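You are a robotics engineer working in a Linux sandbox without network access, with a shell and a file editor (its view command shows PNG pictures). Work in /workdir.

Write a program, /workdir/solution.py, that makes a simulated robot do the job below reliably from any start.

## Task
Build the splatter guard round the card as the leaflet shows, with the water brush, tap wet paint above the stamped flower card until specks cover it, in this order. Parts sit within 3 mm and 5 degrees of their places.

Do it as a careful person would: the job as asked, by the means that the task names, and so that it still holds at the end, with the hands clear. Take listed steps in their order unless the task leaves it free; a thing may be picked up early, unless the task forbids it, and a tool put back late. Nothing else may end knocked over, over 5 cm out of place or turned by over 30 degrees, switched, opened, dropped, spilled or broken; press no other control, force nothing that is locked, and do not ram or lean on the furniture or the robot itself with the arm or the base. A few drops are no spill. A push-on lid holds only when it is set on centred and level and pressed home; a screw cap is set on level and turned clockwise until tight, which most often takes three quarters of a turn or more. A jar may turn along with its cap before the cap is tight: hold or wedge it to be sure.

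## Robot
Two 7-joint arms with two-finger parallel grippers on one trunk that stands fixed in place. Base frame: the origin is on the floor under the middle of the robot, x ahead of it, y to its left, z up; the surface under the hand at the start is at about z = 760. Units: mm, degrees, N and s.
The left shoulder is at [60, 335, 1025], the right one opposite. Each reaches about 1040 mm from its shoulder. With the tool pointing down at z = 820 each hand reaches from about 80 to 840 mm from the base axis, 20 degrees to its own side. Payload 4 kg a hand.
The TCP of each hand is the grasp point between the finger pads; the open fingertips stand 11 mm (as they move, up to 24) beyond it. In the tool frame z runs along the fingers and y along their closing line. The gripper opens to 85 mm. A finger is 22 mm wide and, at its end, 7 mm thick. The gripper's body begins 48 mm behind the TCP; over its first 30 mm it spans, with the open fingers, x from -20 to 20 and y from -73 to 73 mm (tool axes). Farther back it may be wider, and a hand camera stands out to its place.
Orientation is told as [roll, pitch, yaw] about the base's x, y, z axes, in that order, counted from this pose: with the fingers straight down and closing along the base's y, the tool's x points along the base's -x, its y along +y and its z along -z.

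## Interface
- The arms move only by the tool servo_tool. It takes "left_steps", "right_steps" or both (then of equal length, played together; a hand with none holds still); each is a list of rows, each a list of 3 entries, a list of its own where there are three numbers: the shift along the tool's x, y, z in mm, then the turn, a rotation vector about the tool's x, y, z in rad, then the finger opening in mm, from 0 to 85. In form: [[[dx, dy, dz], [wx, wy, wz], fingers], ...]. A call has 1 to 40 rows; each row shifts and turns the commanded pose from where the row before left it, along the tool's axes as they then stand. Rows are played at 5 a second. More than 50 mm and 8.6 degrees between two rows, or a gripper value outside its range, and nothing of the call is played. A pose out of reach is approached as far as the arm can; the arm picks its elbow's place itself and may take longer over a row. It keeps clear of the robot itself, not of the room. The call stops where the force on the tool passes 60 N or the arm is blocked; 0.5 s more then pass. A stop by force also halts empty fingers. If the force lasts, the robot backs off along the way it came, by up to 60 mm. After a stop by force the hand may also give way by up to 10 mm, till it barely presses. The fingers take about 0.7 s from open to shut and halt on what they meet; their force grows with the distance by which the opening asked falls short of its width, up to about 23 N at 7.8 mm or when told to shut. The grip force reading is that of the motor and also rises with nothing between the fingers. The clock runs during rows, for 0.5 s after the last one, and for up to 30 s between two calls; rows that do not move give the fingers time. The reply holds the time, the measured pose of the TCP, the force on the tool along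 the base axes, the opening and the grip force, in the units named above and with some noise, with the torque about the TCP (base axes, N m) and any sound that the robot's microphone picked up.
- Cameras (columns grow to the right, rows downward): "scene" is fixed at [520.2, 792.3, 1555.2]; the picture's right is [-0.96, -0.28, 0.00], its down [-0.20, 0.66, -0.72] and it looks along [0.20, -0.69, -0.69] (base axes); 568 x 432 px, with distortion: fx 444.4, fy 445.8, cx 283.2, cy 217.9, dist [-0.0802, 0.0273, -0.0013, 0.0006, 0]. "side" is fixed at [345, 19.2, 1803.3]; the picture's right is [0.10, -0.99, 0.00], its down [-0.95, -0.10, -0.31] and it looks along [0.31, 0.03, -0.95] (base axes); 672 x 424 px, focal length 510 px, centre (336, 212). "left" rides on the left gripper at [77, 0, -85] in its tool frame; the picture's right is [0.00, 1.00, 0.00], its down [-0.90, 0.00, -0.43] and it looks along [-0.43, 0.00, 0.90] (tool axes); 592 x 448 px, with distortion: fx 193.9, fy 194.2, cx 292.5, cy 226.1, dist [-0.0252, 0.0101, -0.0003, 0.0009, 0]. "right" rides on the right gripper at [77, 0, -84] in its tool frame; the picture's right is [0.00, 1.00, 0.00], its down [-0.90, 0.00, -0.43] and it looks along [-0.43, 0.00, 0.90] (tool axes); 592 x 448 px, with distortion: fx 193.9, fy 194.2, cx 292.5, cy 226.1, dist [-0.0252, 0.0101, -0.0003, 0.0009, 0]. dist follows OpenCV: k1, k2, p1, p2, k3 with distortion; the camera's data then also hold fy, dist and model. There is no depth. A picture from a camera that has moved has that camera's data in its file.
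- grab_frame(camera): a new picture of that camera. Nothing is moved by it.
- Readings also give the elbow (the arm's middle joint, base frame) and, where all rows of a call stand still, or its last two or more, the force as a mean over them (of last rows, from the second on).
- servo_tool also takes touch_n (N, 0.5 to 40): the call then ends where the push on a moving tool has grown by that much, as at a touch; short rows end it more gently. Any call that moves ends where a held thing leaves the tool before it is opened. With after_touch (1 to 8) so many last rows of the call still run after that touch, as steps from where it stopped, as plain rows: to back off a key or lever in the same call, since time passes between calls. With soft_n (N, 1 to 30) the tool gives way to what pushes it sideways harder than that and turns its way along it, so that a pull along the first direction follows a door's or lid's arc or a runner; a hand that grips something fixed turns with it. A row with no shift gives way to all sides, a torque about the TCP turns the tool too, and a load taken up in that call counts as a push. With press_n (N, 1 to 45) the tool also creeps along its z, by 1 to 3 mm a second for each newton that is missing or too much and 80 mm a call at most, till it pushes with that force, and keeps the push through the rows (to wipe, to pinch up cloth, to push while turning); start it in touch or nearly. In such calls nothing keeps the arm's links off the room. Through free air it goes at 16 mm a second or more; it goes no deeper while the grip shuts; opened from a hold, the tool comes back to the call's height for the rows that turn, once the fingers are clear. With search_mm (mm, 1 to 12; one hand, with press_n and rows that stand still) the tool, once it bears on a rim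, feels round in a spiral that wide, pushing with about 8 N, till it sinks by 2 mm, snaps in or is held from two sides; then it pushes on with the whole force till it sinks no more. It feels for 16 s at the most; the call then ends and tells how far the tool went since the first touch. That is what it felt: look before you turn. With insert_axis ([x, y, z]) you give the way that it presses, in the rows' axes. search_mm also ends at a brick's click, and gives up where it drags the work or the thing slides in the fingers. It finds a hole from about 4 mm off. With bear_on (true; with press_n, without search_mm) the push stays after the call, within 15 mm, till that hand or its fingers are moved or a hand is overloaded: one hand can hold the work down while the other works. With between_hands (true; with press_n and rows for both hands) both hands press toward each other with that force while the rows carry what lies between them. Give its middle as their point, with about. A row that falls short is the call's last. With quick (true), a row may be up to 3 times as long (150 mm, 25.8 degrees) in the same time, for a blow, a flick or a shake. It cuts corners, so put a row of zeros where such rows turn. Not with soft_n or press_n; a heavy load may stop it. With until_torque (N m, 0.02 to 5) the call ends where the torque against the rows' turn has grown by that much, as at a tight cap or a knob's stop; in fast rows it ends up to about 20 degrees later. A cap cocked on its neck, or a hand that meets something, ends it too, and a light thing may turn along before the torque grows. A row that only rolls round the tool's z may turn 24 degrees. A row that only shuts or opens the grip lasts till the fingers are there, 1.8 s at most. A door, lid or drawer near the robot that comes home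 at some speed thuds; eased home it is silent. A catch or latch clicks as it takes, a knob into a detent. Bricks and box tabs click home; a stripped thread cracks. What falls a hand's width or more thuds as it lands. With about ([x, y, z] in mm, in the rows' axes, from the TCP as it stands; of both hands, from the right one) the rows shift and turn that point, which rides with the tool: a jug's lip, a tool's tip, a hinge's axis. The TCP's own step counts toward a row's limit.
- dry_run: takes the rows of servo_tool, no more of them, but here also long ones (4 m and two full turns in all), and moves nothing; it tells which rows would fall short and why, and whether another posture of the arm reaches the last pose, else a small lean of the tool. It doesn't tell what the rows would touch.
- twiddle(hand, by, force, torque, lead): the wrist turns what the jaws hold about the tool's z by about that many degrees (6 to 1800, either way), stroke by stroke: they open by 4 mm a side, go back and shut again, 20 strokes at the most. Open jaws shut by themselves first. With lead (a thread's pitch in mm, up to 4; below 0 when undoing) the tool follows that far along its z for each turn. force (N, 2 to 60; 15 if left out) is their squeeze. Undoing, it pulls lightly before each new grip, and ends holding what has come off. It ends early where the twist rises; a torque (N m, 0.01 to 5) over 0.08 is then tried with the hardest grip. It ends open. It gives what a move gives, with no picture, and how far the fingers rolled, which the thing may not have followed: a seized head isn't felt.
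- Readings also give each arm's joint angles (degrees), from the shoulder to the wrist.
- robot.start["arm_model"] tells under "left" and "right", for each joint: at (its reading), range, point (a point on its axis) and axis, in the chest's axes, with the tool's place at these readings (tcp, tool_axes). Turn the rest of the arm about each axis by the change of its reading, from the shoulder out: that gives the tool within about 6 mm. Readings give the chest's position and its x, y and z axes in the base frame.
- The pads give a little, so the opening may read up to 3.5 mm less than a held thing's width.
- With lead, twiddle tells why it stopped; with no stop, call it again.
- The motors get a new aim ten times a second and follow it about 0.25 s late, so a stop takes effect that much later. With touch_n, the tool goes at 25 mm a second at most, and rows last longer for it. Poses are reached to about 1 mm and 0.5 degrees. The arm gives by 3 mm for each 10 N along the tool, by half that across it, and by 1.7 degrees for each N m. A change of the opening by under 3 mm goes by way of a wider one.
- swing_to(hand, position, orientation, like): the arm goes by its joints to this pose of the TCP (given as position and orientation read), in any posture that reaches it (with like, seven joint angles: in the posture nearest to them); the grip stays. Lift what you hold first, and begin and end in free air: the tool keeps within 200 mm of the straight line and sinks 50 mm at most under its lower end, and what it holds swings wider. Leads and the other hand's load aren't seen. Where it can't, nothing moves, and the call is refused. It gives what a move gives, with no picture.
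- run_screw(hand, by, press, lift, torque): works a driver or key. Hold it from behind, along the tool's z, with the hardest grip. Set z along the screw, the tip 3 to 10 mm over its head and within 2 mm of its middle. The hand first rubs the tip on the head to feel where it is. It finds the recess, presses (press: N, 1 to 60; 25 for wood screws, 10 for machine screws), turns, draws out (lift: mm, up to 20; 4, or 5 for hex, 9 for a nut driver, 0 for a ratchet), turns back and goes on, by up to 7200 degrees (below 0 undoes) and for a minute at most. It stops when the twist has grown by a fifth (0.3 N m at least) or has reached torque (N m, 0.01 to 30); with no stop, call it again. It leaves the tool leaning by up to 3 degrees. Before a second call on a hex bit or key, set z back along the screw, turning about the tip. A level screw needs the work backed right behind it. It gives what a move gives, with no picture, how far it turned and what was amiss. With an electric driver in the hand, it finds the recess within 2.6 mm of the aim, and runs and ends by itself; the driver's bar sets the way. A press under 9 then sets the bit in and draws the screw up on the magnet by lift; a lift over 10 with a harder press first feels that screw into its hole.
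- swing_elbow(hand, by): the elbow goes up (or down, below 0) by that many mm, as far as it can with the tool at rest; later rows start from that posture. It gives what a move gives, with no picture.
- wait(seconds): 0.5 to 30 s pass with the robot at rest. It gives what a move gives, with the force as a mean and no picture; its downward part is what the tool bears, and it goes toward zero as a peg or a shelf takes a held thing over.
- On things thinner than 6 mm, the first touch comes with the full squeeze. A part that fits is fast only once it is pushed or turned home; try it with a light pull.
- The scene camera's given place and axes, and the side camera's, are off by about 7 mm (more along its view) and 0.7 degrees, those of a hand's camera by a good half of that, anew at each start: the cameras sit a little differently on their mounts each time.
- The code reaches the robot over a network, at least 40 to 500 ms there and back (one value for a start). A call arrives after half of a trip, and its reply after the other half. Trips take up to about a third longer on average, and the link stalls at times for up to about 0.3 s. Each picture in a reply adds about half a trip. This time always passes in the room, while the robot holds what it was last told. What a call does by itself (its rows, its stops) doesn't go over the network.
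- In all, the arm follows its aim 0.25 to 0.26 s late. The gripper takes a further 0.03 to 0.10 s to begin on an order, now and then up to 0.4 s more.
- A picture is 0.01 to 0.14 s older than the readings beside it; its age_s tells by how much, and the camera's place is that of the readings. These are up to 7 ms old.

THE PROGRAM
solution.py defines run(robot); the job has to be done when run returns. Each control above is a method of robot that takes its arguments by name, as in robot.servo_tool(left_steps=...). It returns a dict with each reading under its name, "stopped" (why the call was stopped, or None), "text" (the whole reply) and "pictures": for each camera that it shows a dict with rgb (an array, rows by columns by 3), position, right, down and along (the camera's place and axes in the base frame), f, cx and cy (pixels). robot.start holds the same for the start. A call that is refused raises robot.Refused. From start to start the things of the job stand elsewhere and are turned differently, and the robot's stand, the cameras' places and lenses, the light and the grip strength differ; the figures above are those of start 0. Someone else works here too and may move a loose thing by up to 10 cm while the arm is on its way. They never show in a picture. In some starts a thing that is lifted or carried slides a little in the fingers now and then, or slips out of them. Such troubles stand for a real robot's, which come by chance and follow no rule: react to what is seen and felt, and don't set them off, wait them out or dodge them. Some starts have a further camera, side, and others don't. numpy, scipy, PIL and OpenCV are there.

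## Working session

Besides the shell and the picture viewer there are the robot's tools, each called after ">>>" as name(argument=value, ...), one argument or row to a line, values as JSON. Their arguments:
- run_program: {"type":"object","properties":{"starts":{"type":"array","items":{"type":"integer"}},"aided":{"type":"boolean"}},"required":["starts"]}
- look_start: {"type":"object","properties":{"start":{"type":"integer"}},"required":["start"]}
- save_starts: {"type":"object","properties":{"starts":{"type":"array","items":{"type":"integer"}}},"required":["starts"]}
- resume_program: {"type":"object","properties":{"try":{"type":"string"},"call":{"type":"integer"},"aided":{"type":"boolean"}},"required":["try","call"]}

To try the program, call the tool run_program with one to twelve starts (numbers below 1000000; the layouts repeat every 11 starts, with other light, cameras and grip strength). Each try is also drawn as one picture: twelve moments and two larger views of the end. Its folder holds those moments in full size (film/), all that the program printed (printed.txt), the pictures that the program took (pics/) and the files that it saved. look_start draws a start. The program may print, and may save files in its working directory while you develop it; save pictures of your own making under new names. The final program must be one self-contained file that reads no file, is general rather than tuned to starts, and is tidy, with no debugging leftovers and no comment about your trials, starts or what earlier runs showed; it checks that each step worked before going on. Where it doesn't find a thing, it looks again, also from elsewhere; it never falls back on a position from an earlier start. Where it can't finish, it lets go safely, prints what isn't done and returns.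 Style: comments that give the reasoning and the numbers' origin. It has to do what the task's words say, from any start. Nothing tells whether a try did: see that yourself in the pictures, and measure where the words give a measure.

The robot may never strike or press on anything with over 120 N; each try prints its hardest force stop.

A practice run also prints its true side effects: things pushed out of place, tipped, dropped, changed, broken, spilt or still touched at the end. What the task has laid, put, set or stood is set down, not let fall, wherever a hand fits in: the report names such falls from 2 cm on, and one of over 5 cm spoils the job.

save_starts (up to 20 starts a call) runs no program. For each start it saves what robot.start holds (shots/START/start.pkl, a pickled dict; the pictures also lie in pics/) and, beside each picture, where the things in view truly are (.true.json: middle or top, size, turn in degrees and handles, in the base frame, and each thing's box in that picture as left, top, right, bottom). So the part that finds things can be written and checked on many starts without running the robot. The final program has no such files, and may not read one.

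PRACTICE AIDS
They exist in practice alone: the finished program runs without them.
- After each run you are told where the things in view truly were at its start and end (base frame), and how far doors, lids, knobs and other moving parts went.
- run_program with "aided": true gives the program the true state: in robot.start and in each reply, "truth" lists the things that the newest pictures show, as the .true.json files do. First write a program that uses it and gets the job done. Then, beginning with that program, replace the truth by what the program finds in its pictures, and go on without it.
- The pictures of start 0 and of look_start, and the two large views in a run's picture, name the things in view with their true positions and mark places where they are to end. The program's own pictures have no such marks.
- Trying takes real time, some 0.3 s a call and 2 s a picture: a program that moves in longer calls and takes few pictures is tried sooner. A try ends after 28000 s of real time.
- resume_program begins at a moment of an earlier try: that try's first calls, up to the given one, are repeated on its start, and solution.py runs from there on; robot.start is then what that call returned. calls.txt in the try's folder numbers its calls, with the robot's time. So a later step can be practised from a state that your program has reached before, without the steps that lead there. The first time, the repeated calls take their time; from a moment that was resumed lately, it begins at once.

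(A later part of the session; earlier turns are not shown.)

```bash
cd /workdir; for s in 222 220 218; do echo == $s; grep "DATA" runs/079_start$s/log.txt | cut -c1-100; grep -B9 -A1 MISHAP runs/079_start$s/log.txt | cut -c1-290; done; for s in 217 221 215; do echo == $s; grep DATA runs/079_start$s/log.txt | awk '$5==0{printf "%s/%.1f:%.0f,%.0f ",$2,($3+$4)/2,$12-$8,$10-$6}' | tr ' ' '\n' | sort | tr '\n' ' '; echo; done
```

```text
== 222
DATA 11.83 2.9 3.6 0 -0.8 0.0 0.8 0.2 3.3 -0.1 -5.3 8.6 full
DATA 11.83 3.6 2.9 1 3.3 -0.1 -5.3 8.6 8.1 0.4 -11.1 13.8 full
DATA 11.48 7.1 4.5 0 0.4 -0.2 0.5 -0.2 3.6 0.0 -3.8 5.8 full
DATA 11.48 4.5 4.2 1 3.6 0.0 -3.8 5.8 6.7 0.1 -6.4 10.1 full
DATA 11.13 4.7 6.2 0 0.5 -0.0 -1.2 -0.9 4.1 0.1 -3.3 5.4 full
#117 pic right 
TRY 11.13 4.7 full 0
#118 t214.9  L15 [640.5, 283.1, 956.6] F[-0.6, 0.2, -0.2] w13.1 q[-32, 50, -9, 105, -90, 70, 139] e1294 R15 [695.7, 209.9, 938.9] F[0.1, -0.5, 0.5] w85.3 q[25, 59, -30, 87, -14, -40, -67] e1245 {'quick': 1.0}  
#119 pic right 
DATA 11.13 4.7 6.2 0 0.5 -0.0 -1.2 -0.9 4.1 0.1 -3.3 5.4 full
#120 pic right 
TRY 11.13 6.2 full 1
#121 t217.7  L15 [630.7, 283.3, 945.7] F[-1.0, 0.0, 2.7] w11.3 q[-33, 50, -8, 106, -89, 70, 139] e1293 R15 [700.0, 214.0, 967.1] F[-0.3, 1.1, 5.8] w85.3 q[26, 57, -29, 86, -15, -40, -67] e1255 {'quick': 1.0} {'stopped': 'stopped in row 8 (left hand): the held thing left the tool; the comma
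#122 t218.8  L1 [630.5, 284.1, 940.6] F[-0.6, 0.2, -0.2] w17.2   
MISHAP the brush left the left hand
Traceback (most recent call last):
== 220
DATA 11.01 4.1 3.5 0 -0.3 -0.1 0.8 -0.2 1.3 0.4 -6.7 -11.8 full
DATA 10.66 4.5 4.6 0 -0.4 -0.3 -0.6 -0.1 1.6 -0.2 -6.4 -11.6 full
DATA 10.31 5.7 5.5 0 -1.0 0.2 0.6 -0.1 3.0 -0.4 -4.7 -10.6 full
DATA 10.31 5.5 5.6 1 3.0 -0.4 -4.7 -10.6 7.1 0.3 -6.7 12.5 full
#135 t207.9  L1 [694.3, 378.6, 954.2] F[0.5, 0.8, -0.9] w20.7   
#136 t209.3  L4 [694.1, 378.1, 953.9] F[-1.7, -0.3, 0.8] w13.2   
#137 t210.4  R2 [739.0, 320.0, 941.1] F[-0.9, 0.0, 0.2] w28.2   
#138 t212.0  R3 [739.1, 320.0, 941.1] F[0.1, 0.9, 0.2] w85.0   
#139 t213.2  L3 [690.0, 383.1, 957.5] F[-0.5, -0.4, -0.3] w13.2 R3 [743.7, 311.2, 939.7] F[0.0, 0.6, 0.4] w85.0   
#140 pic right 
TRY 11.01 3.2 full 0
#141 t216.3  L15 [691.2, 383.4, 971.7] F[0.5, 0.4, -1.2] w11.2 q[-43, 56, -16, 84, -75, 71, 123] e1256 R15 [746.6, 312.5, 947.7] F[0.6, -0.1, -0.5] w85.0 q[23, 83, -73, 57, -27, -39, -9] e1082 {'quick': 1.0} {'stopped': 'stopped in row 13 (left hand): the held thing left the tool; the comm
#142 t217.2  L1 [691.2, 383.5, 969.9] F[0.2, 0.5, -0.7] w17.1   
MISHAP the brush left the left hand
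Traceback (most recent call last):
== 218
DATA 10.93 4.7 4.5 0 -1.0 -0.2 0.3 -0.0 6.6 0.4 -5.4 -10.4 full
DATA 10.93 4.5 4.5 1 6.6 0.4 -5.4 -10.4 10.8 0.2 -7.8 -10.4 full
DATA 10.58 6.2 6.2 0 -1.7 -0.0 -0.6 -0.8 -0.1 0.1 -2.9 -15.4 full
DATA 10.58 6.2 6.5 1 -0.1 0.1 -2.9 -15.4 2.6 0.6 -3.8 -13.3 full
DATA 10.23 6.2 5.4 0 -0.3 -0.2 -1.0 0.2 1.8 -0.3 -3.5 -13.1 full
DATA 10.23 5.4 7.4 1 1.8 -0.3 -3.5 -13.1 4.8 0.5 -6.5 -14.6 full
DATA 10.93 4.9 4.8 0 -0.5 0.2 -0.3 -0.1 5.4 -0.1 -6.0 -0.7 full
DATA 10.58 6.0 6.1 0 -1.3 -0.1 -0.9 0.6 1.5 -0.2 -3.4 -12.4 full
DATA 10.58 6.1 5.7 1 1.5 -0.2 -3.4 -12.4 4.7 0.8 -6.1 -12.8 full
DATA 10.23 6.7 6.6 0 -0.1 -0.1 -1.0 0.6 1.6 -0.0 -2.9 -13.9 full
DATA 10.23 6.6 6.8 1 1.6 -0.0 -2.9 -13.9 7.1 0.5 -5.8 -12.3 full
DATA 10.93 6.6 5.7 0 -1.6 0.5 -0.4 0.9 1.2 -0.2 -3.3 -16.4 full
#193 pic right 
TRY 10.93 6.6 full 0
#194 t300.6  L15 [588.4, 283.0, 955.4] F[-0.5, -0.7, -0.1] w13.2 q[-35, 47, -8, 114, -89, 72, 145] e1310 R15 [645.1, 210.9, 939.6] F[-0.4, 0.9, -0.3] w85.1 q[14, 69, -59, 94, -20, -55, -38] e1178 {'quick': 1.0}  
#195 pic right 
DATA 10.93 6.6 5.7 0 -1.6 0.5 -0.4 0.9 1.2 -0.2 -3.3 -16.4 full
#196 pic right 
TRY 10.93 5.7 full 1
#197 t302.7  L15 [585.6, 283.0, 942.3] F[0.5, -1.2, -0.4] w10.8 q[-35, 49, -8, 115, -90, 73, 146] e1300 R15 [652.3, 211.4, 959.5] F[-2.3, -1.4, -3.7] w85.1 q[14, 68, -59, 93, -21, -53, -38] e1191 {'quick': 1.0} {'stopped': 'stopped in row 6 (left hand): the held thing left the tool; the co
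#198 t303.7  L1 [585.3, 283.8, 941.3] F[0.5, 0.0, 0.2] w16.8   
MISHAP the brush left the left hand
Traceback (most recent call last):
== 217
11.05/5.3:-3,1 11.05/7.8:-0,1 11.05/7.8:-2,3 11.05/8.0:-1,3 11.05/8.2:-1,2 11.05/8.2:1,3 11.05/8.4:-1,3 11.4/4.2:-4,3 11.4/4.3:-5,2 11.4/4.7:-0,1 11.4/4.8:-3,0 11.4/4.9:-3,2 11.4/5.0:-3,1 11.4/6.5:-2,2 11.75/4.3:-4,4 11.75/4.8:-4,3 11.75/5.0:-1,0 11.75/5.0:-2,4 11.75/5.3:-1,3 11.75/5.5:-2,4 11.75/6.0:-2,2 
== 221
11.05/6.2:-2,3 11.05/6.3:-2,2 11.05/6.4:-1,2 11.05/6.7:-1,2 11.05/6.8:-2,4 11.05/6.9:-2,4 11.05/6.9:-3,4 11.4/3.4:-6,2 11.4/3.5:-9,3 11.4/3.6:-6,6 11.4/3.8:-7,5 11.4/4.0:-5,5 11.4/4.6:-2,3 11.4/6.2:-1,4 11.75/3.0:-6,2 11.75/4.0:-3,3 11.75/4.2:-3,3 11.75/4.3:-3,4 11.75/4.5:-4,2 11.75/4.5:-4,4 11.75/4.9:-2,2 
== 215
11.05/5.4:-3,4 11.05/5.7:-1,1 11.05/7.8:-2,3 11.05/7.9:-0,2 11.05/8.1:-1,4 11.05/8.2:-2,3 11.05/8.9:-1,2 11.4/4.3:-5,3 11.4/4.7:-3,4 11.4/4.7:-3,4 11.4/4.9:-2,4 11.4/4.9:-2,4 11.4/5.0:-4,1 11.4/6.2:-1,3 11.75/4.3:-4,2 11.75/4.7:-5,5 11.75/4.8:-2,2 11.75/5.0:-2,3 11.75/5.2:-3,4 11.75/5.6:-1,2 11.75/6.4:-2,5 
```

```bash
cd /workdir && grep -c "'quick'" runs/0[5-7]*/log.txt | grep -v ":0" | sed 's/runs.//; s/.log.txt//' | tr '\n' ' '; echo; grep -H "'quick'.*held" runs/*/log.txt | sed 's/:#.*stopped in/ /' | cut -c1-80; echo; grep -B3 "MISHAP the brush left" runs/0[67]*/log.txt | grep "held thing\|MISHAP" | sed 's/F\[[^]]*\]//g' | cut -c1-200; grep -l "quick" runs/*/solution.py | head -30 | tr '\n' ' '
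```

```text
050_start3:1 051_start3:24 059_start17:2 060_start17:14 062_start101:10 065_start121:14 065_start122:12 065_start124:14 065_start126:14 065_start128:8 065_start130:13 066_start121:10 066_start124:20 067_start121:9 067_start122:3 067_start124:9 067_start125:1 067_start128:9 072_start107:13 072_start111:12 072_start132:8 072_start134:10 072_start136:10 072_start138:12 072_start140:10 072_start142:12 073_start207:14 075_start132:1 075_start134:1 075_start136:1 075_start138:1 076_start132:7 076_start134:7 076_start136:1 076_start138:7 077_start212:11 077_start213:14 077_start214:10 077_start215:8 077_start216:6 077_start217:10 077_start218:7 077_start219:7 077_start220:8 077_start221:11 077_start222:8 077_start223:14 078_start222:1 079_start215:42 079_start217:42 079_start218:13 079_start220:5 079_start221:38 079_start222:6 
runs/044_start3/log.txt  row 22 (left hand): the held thing left the tool; the c
runs/048_start3/log.txt  row 8 (left hand): the held thing left the tool; the co
runs/051_start3/log.txt  row 7 (left hand): the held thing left the tool; the co
runs/072_start111/log.txt  row 14 (left hand): the held thing left the tool; the
runs/077_start222/log.txt  row 9 (left hand): the held thing left the tool; the 
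runs/079_start218/log.txt  row 6 (left hand): the held thing left the tool; the 
runs/079_start220/log.txt  row 13 (left hand): the held thing left the tool; the
runs/079_start222/log.txt  row 8 (left hand): the held thing left the tool; the 

runs/072_start111/log.txt-#486 t1057.8  L15 [517.3, 366.9, 913.6]  w11.2 q[-51, 53, -7, 115, -75, 76, 150] e1277 R15 [576.0, 295.6, 905.1]  w85.0 q[32, 68, -46, 89, -24, -60, -49] e1184 {'quick': 1.0}
runs/072_start111/log.txt:MISHAP the brush left the left hand
runs/072_start133/log.txt-#359 t698.8  L15 [524.9, 457.8, 917.8]  w10.8 q[-63, 57, -20, 96, -56, 75, 119] e1255  {'stopped': 'stopped in row 12 (left hand): the held thing left the tool; the commanded
runs/072_start133/log.txt:MISHAP the brush left the left hand
runs/072_start136/log.txt-#251 t468.7  L12 [560.2, 367.6, 911.8]  w11.4 q[-55, 54, -24, 102, -61, 63, 112] e1275  {'stopped': 'stopped in row 9 (left hand): the held thing left the tool; the commanded
runs/072_start136/log.txt:MISHAP the brush left the left hand
runs/077_start217/log.txt-#260 t575.3  L16 [522.6, 466.9, 916.9]  w11.5 q[-73, 60, -34, 96, -46, 65, 111] e1238  {'stopped': 'stopped in row 13 (left hand): the held thing left the tool; the commanded
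runs/077_start217/log.txt:MISHAP the brush left the left hand
runs/077_start222/log.txt-#308 t656.9  L15 [647.6, 282.3, 980.7]  w11.3 q[-52, 56, -41, 104, -77, 48, 136] e1262 R15 [688.1, 212.0, 920.2]  w85.3 q[22, 62, -36, 87, -16, -42, -60] e1226 {'quick': 1.0}
runs/077_start222/log.txt:MISHAP the brush left the left hand
runs/079_start218/log.txt-#197 t302.7  L15 [585.6, 283.0, 942.3]  w10.8 q[-35, 49, -8, 115, -90, 73, 146] e1300 R15 [652.3, 211.4, 959.5]  w85.1 q[14, 68, -59, 93, -21, -53, -38] e1191 {'quick': 1.0} 
runs/079_start218/log.txt:MISHAP the brush left the left hand
runs/079_start220/log.txt-#141 t216.3  L15 [691.2, 383.4, 971.7]  w11.2 q[-43, 56, -16, 84, -75, 71, 123] e1256 R15 [746.6, 312.5, 947.7]  w85.0 q[23, 83, -73, 57, -27, -39, -9] e1082 {'quick': 1.0} {
runs/079_start220/log.txt:MISHAP the brush left the left hand
runs/079_start222/log.txt-#121 t217.7  L15 [630.7, 283.3, 945.7]  w11.3 q[-33, 50, -8, 106, -89, 70, 139] e1293 R15 [700.0, 214.0, 967.1]  w85.3 q[26, 57, -29, 86, -15, -40, -67] e1255 {'quick': 1.0} 
runs/079_start222/log.txt:MISHAP the brush left the left hand
runs/026_start0/solution.py runs/027_start0/solution.py runs/028_start0/solution.py runs/030_start0/solution.py runs/031_start0/solution.py runs/032_start0/solution.py runs/033_start0/solution.py runs/034_start0/solution.py runs/035_start0/solution.py runs/037_start0/solution.py runs/038_start0/solution.py runs/039_start3/solution.py runs/040_start3/solution.py runs/041_start3/solution.py runs/042_start3/solution.py runs/043_start3/solution.py runs/044_start3/solution.py runs/045_start3/solution.py runs/046_start3/solution.py runs/047_start3/solution.py runs/048_start3/solution.py runs/049_start3/solution.py runs/050_start3/solution.py runs/051_start3/solution.py runs/054_start17/solution.py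 runs/055_start17/solution.py runs/056_start17/solution.py runs/057_start17/solution.py runs/058_start17/solution.py runs/059_start17/solution.py 
```

View /workdir/runs/079_start218/film.png

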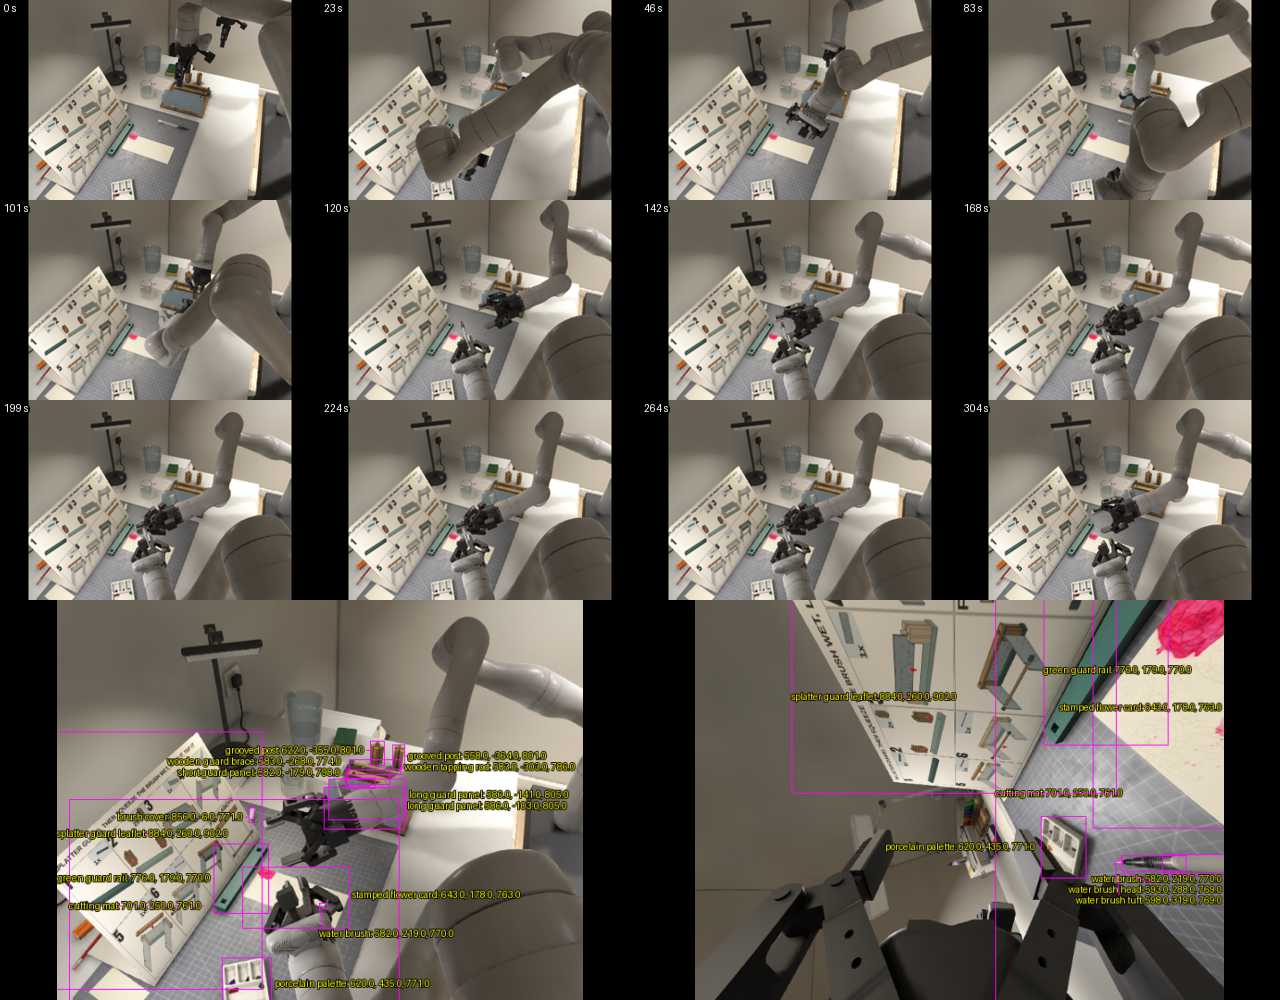

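```bash
cd /workdir; wc -l src/*; cat src/80_paint.py
```

```text
   115 src/10_geom.py
   291 src/20_camera.py
   206 src/30_shape.py
    88 src/35_search.py
    95 src/40_parts.py
    35 src/45_rests.py
   179 src/50_arms.py
    89 src/55_grasps.py
   462 src/60_bench.py
   208 src/70_survey.py
   205 src/75_build.py
   212 src/80_paint.py
    16 src/90_run.py
  2201 total


# ---------------------------------------------------------------- spattering the card

# The knocks work the brush down across the pads, so it starts 3 above their middle.
PEN = jaws(tips_at((0, 0, -3), X, 13), X, -Y)
ASIDE = (-40, 125)      # from the card's middle: where a drop from the brush does no harm
TIP = 107.0         # the tuft's end in the brush's frame
# The arms follow rows at 5 a second by about two thirds, so 82 mm each way knock
# the brush's head smartly on one open finger and on the other, 36 from the middle.
STROKE = 82 * np.array([0.5, -1, 1, -1, 1, -1, 1, -1, 1, -0.4, 0, 0, 0])
KNOCK, CLAMP = 69, 58       # where along the brush the right hand taps its head, and where it holds it
# The card is judged in 6 by 3 cells, each 34 by 26.
CELLS = plane_grid(34 * np.arange(-2.5, 3), 26 * np.arange(-1, 2), 0)[..., :2]
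ENOUGH, ENOUGH_EACH = 160, 3
MOST_LOADS = 14     # twice what that takes as a rule


def on_brush(T):
    return Grasp(T, 13, 29, 0, T, True)


def fork(x):
    """The right hand round the brush's head, one finger above it and one below."""
    return jaws((x, 0, 0), Y, -Z) @ shift(z=4)


def nozzle_shift(B, picture):
    """How far the brush stands out beyond pose B, by where its black nozzle ends in the tuft; nan if not seen."""
    xs = np.arange(-25, 25, 0.5)
    # The nozzle is only 4 thick, so five lines side by side are searched for 11 mm of black, then 5 of pink or white.
    lines = plane_grid(93.5 + xs, np.arange(-2, 3), 0)[:, :, None, [0, 2, 1]] + np.outer(np.arange(-11.5, 6), X)
    pink = sample(picture.map("log"), picture.project(apply(B, lines))) @ [2, -1, 0]
    nozzle, tuft = pink[..., :11].max(2), pink[..., -5:].min(2)
    best = np.unravel_index((tuft - 1.5 * nozzle - 0.01 * np.abs(xs)[:, None]).argmax(), tuft.shape)
    log("  nozzle", xs[best[0]], tuft[best] - nozzle[best])
    return xs[best[0]] if tuft[best] - nozzle[best] > 0.5 else np.nan


def spray(aim):
    """The specks to expect in each cell from one round of taps: some 25, in a slanting cloud 21 short of the tip."""
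    return 6 * np.exp(-0.5 * (((CELLS - aim - (-21, 0)) @ turn(Z, -36)[:2, :2] / (33, 18)) ** 2).sum(-1))


class Painter(Builder):
    """The left hand holds the brush like a pen and taps its head between the open fingers of the right."""

    def __init__(self, robot):
        super().__init__(robot)
        self.specks = np.zeros(CELLS.shape[:2])
        self.loads = 0
        self.dip_depth = 0.0

    def card_frame(self):
        return level(*self.card.T[:2, 3], MAT + 0.4, heading(self.rail.T[:3, 0]))

    def dab(self, x, height):
        """The left hand's pose with the tuft over the pink paint: steep enough for the well, and with the wrist bent."""
        tip = apply(self.palette.T, (x - 11, 27, 0))
        return level(*tip[:2], MAT + height, -35) @ turn(Y, 65) @ shift(-TIP) @ inv(self.brush.T)

    def load_brush(self):
        """Rub the wet tuft in the paint, whose top is about 6 above the mat."""
        self.confirm(self.palette, [self.look("left")])
        rub = [self.dab(x, 5 - self.dip_depth) for x in (-2.5, 2.5) * 6]
        self.move("left", self.dab(0, 27), HOLD, *rub, self.dab(0, 50), step=10)
        self.loads += 1

    def hands_at(self, B, at=KNOCK, stroke=0.0):
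        """Both hands' poses for the brush at B, with the fork that much lower than the brush's head."""
        poses = {"left": B @ inv(self.brush.T), "right": B @ fork(at)}
        # Shaken hard at full stretch, the right arm sinks; there the left one does more of the stroke.
        share = 0.5 - 0.25 * ramp(np.linalg.norm(poses["right"][:3, 3] - SHOULDER["right"]), 820, 970)
        for hand, way in (("left", (1 - share) * stroke * B[:3, 2]), ("right", -share * stroke * B[:3, 2])):
            # Each arm swings from its shoulder, as a nearly straight wrist can't keep up.
            T, arm = poses[hand], poses[hand][:3, 3] - SHOULDER[hand]
            poses[hand] = pose(T[:3, 3] + way, Rotation.from_rotvec(np.cross(arm, way) / (arm @ arm)).as_matrix() @ T[:3, :3])
        return poses

    def tapping_pose(self, aim):
        """The brush with its tip over the aim, as low as the guard lets the hands swing.

        Its heading suits both wrists; pitch and roll lean the stroke 20 degrees
        toward the back panel, so that paint flung upward stays within the guard.
        """
        points = self.obstacles("left", other_hand=False)
        for height in range(130, 230, 5):
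            B = self.card_frame() @ level(*aim, height, -55) @ turn(Y, 11) @ turn(X, -16) @ shift(-TIP)
            sweep = (self.hands_at(B, stroke=s) for s in STROKE.max() * np.linspace(0.85, -0.85, 7))
            if all(self.room(T["right"], 85, points) > 18 < self.room(T["left"], 13, points, self.brush, 0) for T in sweep):
                break
        log("  tap pose", aim, height)
        return B

    def into_fork(self, B):
        goals = self.hands_at(B)
        moves = [("right", goals["right"] @ shift(z=-90), 85), ("left", goals["left"])]
        leftward = goals["left"][1, 3] > self.aim["left"][1, 3]
        for move in moves[::-1] if leftward else moves:     # so that the arms don't cross
            self.travel(*move)
        self.move("right", goals["right"], *REST)

    def out_of_fork(self):
        """The right hand draws back, and the left one takes the brush over the palette."""
        self.move("right", self.aim["right"] @ shift(z=-90), 0)
        self.travel("left", self.dab(0, 60))

    def move_both(self, poses, tolerance=6, **options):
        stopped = self.go_both({hand: [T[hand] for T in poses] + REST for hand in OTHER}, **options)
        self.check_holds()
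        if stopped or any(max(apart(poses[-1][hand], self.measured(hand))) > tolerance for hand in OTHER):
            raise Trouble(f"the hands were held up: {stopped or 'out of reach'}")

    def carry_to(self, B, at=KNOCK):
        """Both hands together, in equal short steps so that the head stays between the fingers."""
        now = self.where(self.brush)
        n = int(apart(now, B)[0] // 25) + 1
        self.move_both([self.hands_at(shift(*(1 - k / n) * (now - B)[:3, 3]) @ B, at) for k in range(1, n + 1)])

    def regrip(self, squeeze=False):
        """The right hand holds the head, which sets the brush straight, while the left grips it anew."""
        self.carry_to(self.tapping_pose(ASIDE), CLAMP)
        self.grip("right", self.brush, on_brush(fork(CLAMP)))
        self.brush.T = self.brush.T @ shift(np.nan_to_num(nozzle_shift(self.where(self.brush), self.look("right"))))
        log("  held", true_brush(self))
        self.move("left", self.where(self.brush) @ PEN, *REST, step=5)
        if squeeze:     # the full grip on the barrel wets the tuft
            self.move("left", 0, *REST, 20.5)
        self.grip("left", self.brush, on_brush(PEN))
        self.move("right", 85, *REST)

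    def tap(self, aim):
        B = self.tapping_pose(aim)
        self.into_fork(B)
        self.carry_to(B)
        # If the brush has slid, a knock on its soft barrel would pump a blot onto the card.
        if not abs(nozzle_shift(self.where(self.brush), self.look("right"))) < 6:
            self.regrip()
            self.carry_to(B)
        log("  before", true_brush(self), self.last["left_finger_force"])
        self.move_both([self.hands_at(B, stroke=s) for s in STROKE], 16, quick=True, step=149, swing=25)
        for hand in OTHER:      # such long rows end up to 8 off
            self.resync(hand)
        log("  after", self.last["left_finger_force"], self.look("right") and true_brush(self))

    def count_specks(self):
        """Specks in each cell, from a close look through the guard's open end; hidden parts count pro rata."""
        frame = self.card_frame()
        views = [frame @ tool((-112, 0, height), tilt, toward, toward)
                 for height in (40, 60, 90) for tilt, toward in ((30, 0), (35, 20), (40, 25), (40, 45))]
        T = self.standpoint("right", views, 0, 8)
        if T is None:
            raise Trouble("there is no view of the card")
        self.travel("right", T)
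        picture = self.look("right")
        self.confirm(self.card, [picture])
        frame = self.card_frame()
        grid = apply(frame, plane_grid(np.arange(-102, 102, 0.5), np.arange(-39, 39, 0.5), 0))
        at = picture.project(grid)
        plan = np.log(np.maximum(sample(picture.balanced(), at, cv2.INTER_CUBIC), 1) + 6)
        red, green, _ = cv2.split(cv2.GaussianBlur(plan, (0, 0), 0.8))
        # Pink wider than 4 mm is the flower or a blot. A speck is a small spot that lacks green but not red.
        pink = (red - green > np.median(red - green) + 0.1).astype(np.uint8)
        hidden = (cv2.morphologyEx(pink, cv2.MORPH_OPEN, np.ones((9, 9), np.uint8)) > 0) | ~picture.shows(at)
        for U, boxes in self.screens():
            hidden |= ray_hits(apply(inv(U), picture.place), apply(inv(U), grid.reshape(-1, 3)), boxes).reshape(hidden.shape)
        free = ~ndimage.maximum_filter(hidden, 13)
        depth = hollow(green, 13) - 0.8 * hollow(red, 13)
        peaks = free & (depth > 0.035) & (depth == ndimage.maximum_filter(depth, 5))
        counts, shares = (image.reshape(6, 68, 3, 52).sum((1, 3)) for image in (peaks, free / (68 * 52)))
        log_specks(self, picture, frame, grid[peaks], counts, shares)
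        return np.where(shares > 0.3, counts / np.maximum(shares, 0.45), np.maximum(counts, min(counts.mean(), ENOUGH_EACH)))

    def covered(self):
        return self.specks.sum() >= ENOUGH and self.specks.min() >= ENOUGH_EACH

    def spatter(self):
        """Load the brush and tap it where the card has fewest specks, round after round."""
        if self.checked < self.mishaps and not self.brush.hand:     # a falling brush may have hit the guard
            self.build()
        self.fetch(self.brush, lambda g: 0 if g.final and g.plain[2, 0] > 0 else np.inf)
        aims = [aim for aim in itertools.product(range(-70, 101, 10), range(-24, 25, 8))
                if np.linalg.norm(apply(self.card_frame(), (*aim, 150)) - SHOULDER["right"]) < 1005]
        dry = True
        while not self.covered() and self.loads < MOST_LOADS:
            log("===== load", self.loads, dry); save(self, "load")
            if dry:     # only then, as a tuft that is full of water drops blots
                self.into_fork(self.tapping_pose(ASIDE))
                self.regrip(squeeze=True)
                self.out_of_fork()
            self.load_brush()
            self.tap(max(aims, key=lambda aim: np.log(self.specks + spray(aim) + 1).sum()))
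            self.regrip()       # a round can work the brush 10 down the pads, and at 17 it would fall
            self.out_of_fork()
            before, self.specks = self.specks.sum(), self.count_specks()
            wetted, dry = dry, self.specks.sum() < before + 8
            if wetted and dry:      # the tuft did not reach the paint
                self.dip_depth = min(self.dip_depth + 1.5, 4.5)

    def put_back(self, place):
        points = self.obstacles("right", self.brush, other_hand=False)
        self.fetch(self.brush, lambda g: np.inf if g.final else self.fitness("right", place @ g.plain, g, points, 40), "right")
        self.set_down("right", place)
        self.confirm(self.brush, [self.look("right")])

    def paint(self):
        place = level(*self.brush.T[:3, 3], heading(self.brush.T[:3, 0]))
        self.persist(self.spatter)
        log("===== put back"); save(self, "put")
        self.persist(self.put_back, place)
        if not self.covered():
            print("Not done in full: some of the card still has few specks.")
```

```bash
cd /workdir; cat src/75_build.py; cat src/90_run.py
```

```text
# ---------------------------------------------------------------- building the guard

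# For each place: the part, and how far above its seat it first meets the guard.
STEPS = {"left post": (POST, 10), "right post": (POST, 10), "back": (SHORT, 60), "left side": (LONG, 59),
         "right side": (LONG, 59), "top": (BRACE, 13), "bar": (ROD, 18)}
# The joints take a part within about 1 mm, so misses are tried again on a 1 mm grid.
PECKS = [[(0, 0), (0, 0), (0, 1), (0, -1)], [(0, 0), (-1, 0), (1, 0), (-1, 1), (1, -1), (1, 1), (-1, -1)],
         [(0, 0), (2, 0), (-2, 0), (0, 2), (0, -2)]]


def error(name, T):
    """How far a part at T, in the rail's frame, is off its place: mm and degrees."""
    shape = STEPS[name][0]
    twins = {POST: [turn(Z, a) for a in range(0, 360, 90)], LONG: [FLAT]}.get(shape, FLIPS)
    distance, turned = min((apart(PLACES[name], T @ twin) for twin in twins), key=sum)
    return distance, 90 - abs(angle(T[:3, 0], Y) - 90) if shape is ROD else turned


class Builder(Survey):
    """The left hand sets the parts in; the right one hands them over and looks on from the side."""

    def __init__(self, robot):
        super().__init__(robot)
        self.placed = {}
        self.checked = 0        # the count of mishaps when the guard was last looked over

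    def seat_of(self, name, *offset):
        return self.rail.T @ shift(*offset) @ PLACES[name]

    def offset(self, name, thing, frame=None):
        return apply(inv(self.rail.T if frame is None else frame), self.where(thing)[:3, 3]) - PLACES[name][:3, 3]

    def steady_frame(self):
        """One look gives the rail to 1 mm and half a degree; within that, its first pose counts as much."""
        most = np.array([1, 1, 1, 0.3, 0.3, 0.3])
        return self.rail.T @ nudge(np.clip(as_nudge(inv(self.rail.T) @ self.home) / 2, -most, most))

    def watch(self):
        """Bring the right camera to the guard's right side."""
        target = apply(self.rail.T, (-70, -50, 50))
        views = [viewing(target, far, tilt, toward, toward) for far in (270, 330) for tilt in (70, 55) for toward in (70, 55, 40)]
        T = self.standpoint("right", views, 85, 30)
        if T is not None and max(apart(T, self.aim["right"])) > 10:
            self.travel("right", T, 85)

    def see_guard(self):
        """Pictures by both hands. The rail lies loose, so its pose is brought up to date by each."""
        self.watch()
        pictures = [self.look(hand) for hand in OTHER]
        firm = {name: thing for name, thing in self.placed.items() if thing.shape not in (LONG, ROD)}
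        frame = [(RAIL, np.eye(4))] + [(thing.shape, PLACES[name]) for name, thing in firm.items()]
        screens = self.screens(self.rail, *firm.values())
        known, freedom = self.rail.T, (2, 2, 0.05, 0.02, 0.02, 1)
        if fit(frame, known, pictures, freedom, (3, 1.5, 1), screens)[1] < 0.5:
            pushed = [known @ shift(x, y) for x, y in itertools.product(range(-32, 33, 8), repeat=2)]
            known = refit(frame, known, pushed, pictures, freedom, screens)[0]
        for picture in pictures:
            T, score = fit(frame, known, [picture], freedom, (3, 1.5, 1), screens)
            log("  guard", as_nudge(inv(self.home) @ T), score)
            if score > 0.35:
                break
        else:
            self.rail.lost = not self.placed
            raise Trouble("the guard is not as it was")
        for thing in self.placed.values():
            thing.T = T @ inv(self.rail.T) @ thing.T
        self.rail.T = T
        # Between them the two cameras are off by up to 1 mm; let the right one agree about the guard.
        seen, score = fit(frame, T, pictures[1:], (1, 1, 1, 0.05, 0.05, 0.05), (3, 1.5, 1), screens)
        log("  right sees", as_nudge(inv(T) @ seen)[:3], score)
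        if score > 0.35:
            pictures[1].stated = T @ inv(seen) @ pictures[1].stated
        return pictures

    def enter(self, name, thing):
        """Peck lightly at the joint until the part sinks in: 6 N sideways would slide the whole mat."""
        depth = STEPS[name][1]
        # A side panel passes the rail with no play, so it goes down 2.5 farther out.
        out = 2.5 if thing.shape is LONG else 0
        for pecks in PECKS:
            self.inspect(thing, self.see_guard())
            for x, y in pecks:
                hover = self.seat_of(name, x - out, y, depth + 3) @ inv(thing.T)
                above = self.offset(name, thing)[2] - depth - 3
                if above > 5:       # the first way down, which leads the back panel between the pins
                    hover = shift(z=above * (thing.shape is SHORT)) @ hover
                self.move("left", hover, HOLD, step=6)
                self.touch("left", (0, 0, depth - 7 - self.offset(name, thing)[2]), 6 if thing.shape in (POST, SHORT) else 4)
                self.check_holds()
                log("  peck", x, y, self.offset(name, thing) - [0, 0, depth])
                if self.offset(name, thing)[2] < depth - 3.5:
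                    return
            self.move("left", shift(z=5) @ self.aim["left"], *REST)
        raise Trouble(f"the {thing.shape.name} does not go in")

    def lower(self, name, thing, height):
        self.touch("left", (0, 0, height - self.offset(name, thing)[2]), 5, 12)
        self.check_holds()
        log("  down", self.offset(name, thing))
        if self.offset(name, thing)[2] > max(height, 0) + 3:
            raise Trouble(f"the {thing.shape.name} sticks")

    def line_up(self, name, thing):
        """Correct the part's place just above its seat; a post thereby draws back the loose rail, if it pushed it."""
        frame, height = self.steady_frame(), 0.8
        for _ in range(8):
            log("  lined up", self.offset(name, thing, frame))
            if (np.abs(self.offset(name, thing, frame) - height * Z) < (0.6, 0.6, 1.5)).all():
                break
            self.move("left", frame @ shift(z=height) @ PLACES[name] @ inv(thing.T), *REST, step=3)

    def let_down_back(self, thing):
        """The lower finger is in the back panel's way: open, carry it down on that fingertip, and slide out."""
        T, rail = self.aim["left"], self.rail.T
        tip = (0, -42.5 * np.sign(T[2, 1]), fingertip(85))
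        dipped = rail @ turn(Y, 20) @ inv(rail) @ T
        way = [shift(*(apply(rail, (x, 0, z)) - apply(dipped, tip))) @ dipped for x, z in ((6, 12), (-15, 12), (-60, 40))]
        thing.T, thing.hand = self.seat_of("back"), None
        self.move("left", 68, 76, T @ shift(z=4), 85, HOLD, step=4)
        self.move("left", way[0], HOLD, step=6, swing=3)
        self.move("left", way[1], step=5)
        self.move("left", way[2], *REST)

    def sits(self, name, thing, pictures):
        """Whether the pictures show the part in its place, with a margin on the task's 3 mm and 5 degrees."""
        slid = [self.seat_of(name) @ shift(x) for x in range(-18, 19, 6) if thing.shape in (LONG, ROD)]
        T, score = refit(thing.shape, self.seat_of(name), slid, pictures, (2, 2, 1, 1, 1, 2), self.screens(thing))
        log("  sits", name, as_nudge(inv(self.seat_of(name)) @ T), score, "TRUE", true_error(self, name))
        thing.T, thing.lost = T, score < 0.35
        self.find_again(thing)
        distance, turned = error(name, inv(self.steady_frame()) @ thing.T)
        return distance < 2.2 and turned < 4

    def spare(self, name):
        """The part for a place: the one in hand or already there, else the nearest that gave least trouble."""
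        free = [thing for thing in self.things if thing.shape is STEPS[name][0] and thing not in self.placed.values()]
        return max(free, key=lambda t: (bool(t.hand), np.linalg.norm(self.offset(name, t)) < 40, -t.failures, t.T[1, 3]))

    def set_in(self, name):
        (shape, depth), thing = STEPS[name], self.spare(name)
        thing.failures += 1
        # The hand holds the back panel by its top and bottom edges, and so stops 32 above its seat.
        stop, hover = (32, depth + 18) if shape is SHORT else (0, depth + 12 + SLIDE)
        goal, points = self.seat_of(name, 0, 0, stop), self.obstacles("left", thing, other_hand=False)
        # A side panel or the rod that has only slid a little is not taken out of its joint.
        in_joint = shape in (LONG, ROD) and not thing.hand and max(error(name, inv(self.rail.T) @ thing.T)) < 6
        self.fetch(thing, lambda g: self.fitness("left", goal @ g.plain, g, points, hover - stop) if g.final else np.inf,
                   lift=not in_joint)
        if self.offset(name, thing)[2] > 6 or not in_joint:
            self.travel("left", self.seat_of(name, 0, 0, hover) @ inv(thing.T))
            self.enter(name, thing)
            self.lower(name, thing, {SHORT: stop, LONG: 4, ROD: 4}.get(shape, -3))
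        if shape in (LONG, ROD):
            self.inspect(thing, self.see_guard())
        if shape is SHORT:
            self.let_down_back(thing)
        else:
            self.line_up(name, thing)
            self.release("left")
        if not self.sits(name, thing, self.see_guard()):
            raise Trouble(f"the {shape.name} does not sit right")
        self.placed[name] = thing

    def check_guard(self):
        """Look the whole guard over; parts that have been pushed out of place count as not set in."""
        views = [viewing(apply(self.rail.T, (-85, 0, 30)), far, tilt, 0, 0) for far in (260, 290) for tilt in (40, 55)]
        self.watch()
        self.travel("left", min(views, key=lambda T: max(strain("left", T), 0.6)), 85)
        pictures = self.see_guard()
        self.placed = {name: thing for name, thing in self.placed.items() if self.sits(name, thing, pictures)}
        self.confirm(self.card, pictures[:1])
        self.centre_card()
        self.checked = self.mishaps

    def centre_card(self):
        """Something may have pushed the card: draw it back if it is not well within the guard's place."""
        place = self.rail.T @ shift(-133, 0, -13.6)
        for _ in range(3):
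            off = apply(inv(place) @ self.card.T, CARD.edges[:, :3])
            log("card", brief(self.card.T), np.abs(off).max(0))
            if (np.abs(off[:, :2]) < (128, 68)).all():
                return
            goal = place @ turn(Z, 180 * (place[:3, 0] @ self.card.T[:3, 0] < 0))
            self.drag(self.card, [goal @ inv(self.card.T)], 60)
            self.find_again(self.card)
        raise Trouble("the card does not lie within the guard")

    def next_part(self):
        # The card and the side panels lie loose, so a mishap may have shifted them.
        if self.checked < self.mishaps and len(self.placed) > 2 and not any(map(self.load, OTHER)):
            self.check_guard()
        name = next(name for name in STEPS if name not in self.placed)
        log("=====", name); save(self, name.replace(" ", "_"))
        self.set_in(name)

    def build(self):
        for _ in range(3):
            while len(self.placed) < len(STEPS):
                self.persist(self.next_part)
            self.persist(self.check_guard)
            if len(self.placed) == len(STEPS):
                return
        raise Trouble("the guard's parts do not stay in their places")


# ---------------------------------------------------------------- the job

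def run(robot):
    job = Painter(robot)
    steps = [("finding the things", job.survey), ("building the guard", job.build),
             ("spattering the card", job.paint), ("the last check of the guard", job.build)]
    try:
        while steps:
            steps[0][1]()
            print(f"Done: {steps.pop(0)[0]}.")
    except (Trouble, robot.Refused) as trouble:
        log(traceback.format_exc())
        print(f"Giving up: {trouble}. Not done: {', '.join(name for name, _ in steps)}.")
    job.stand_clear()
```

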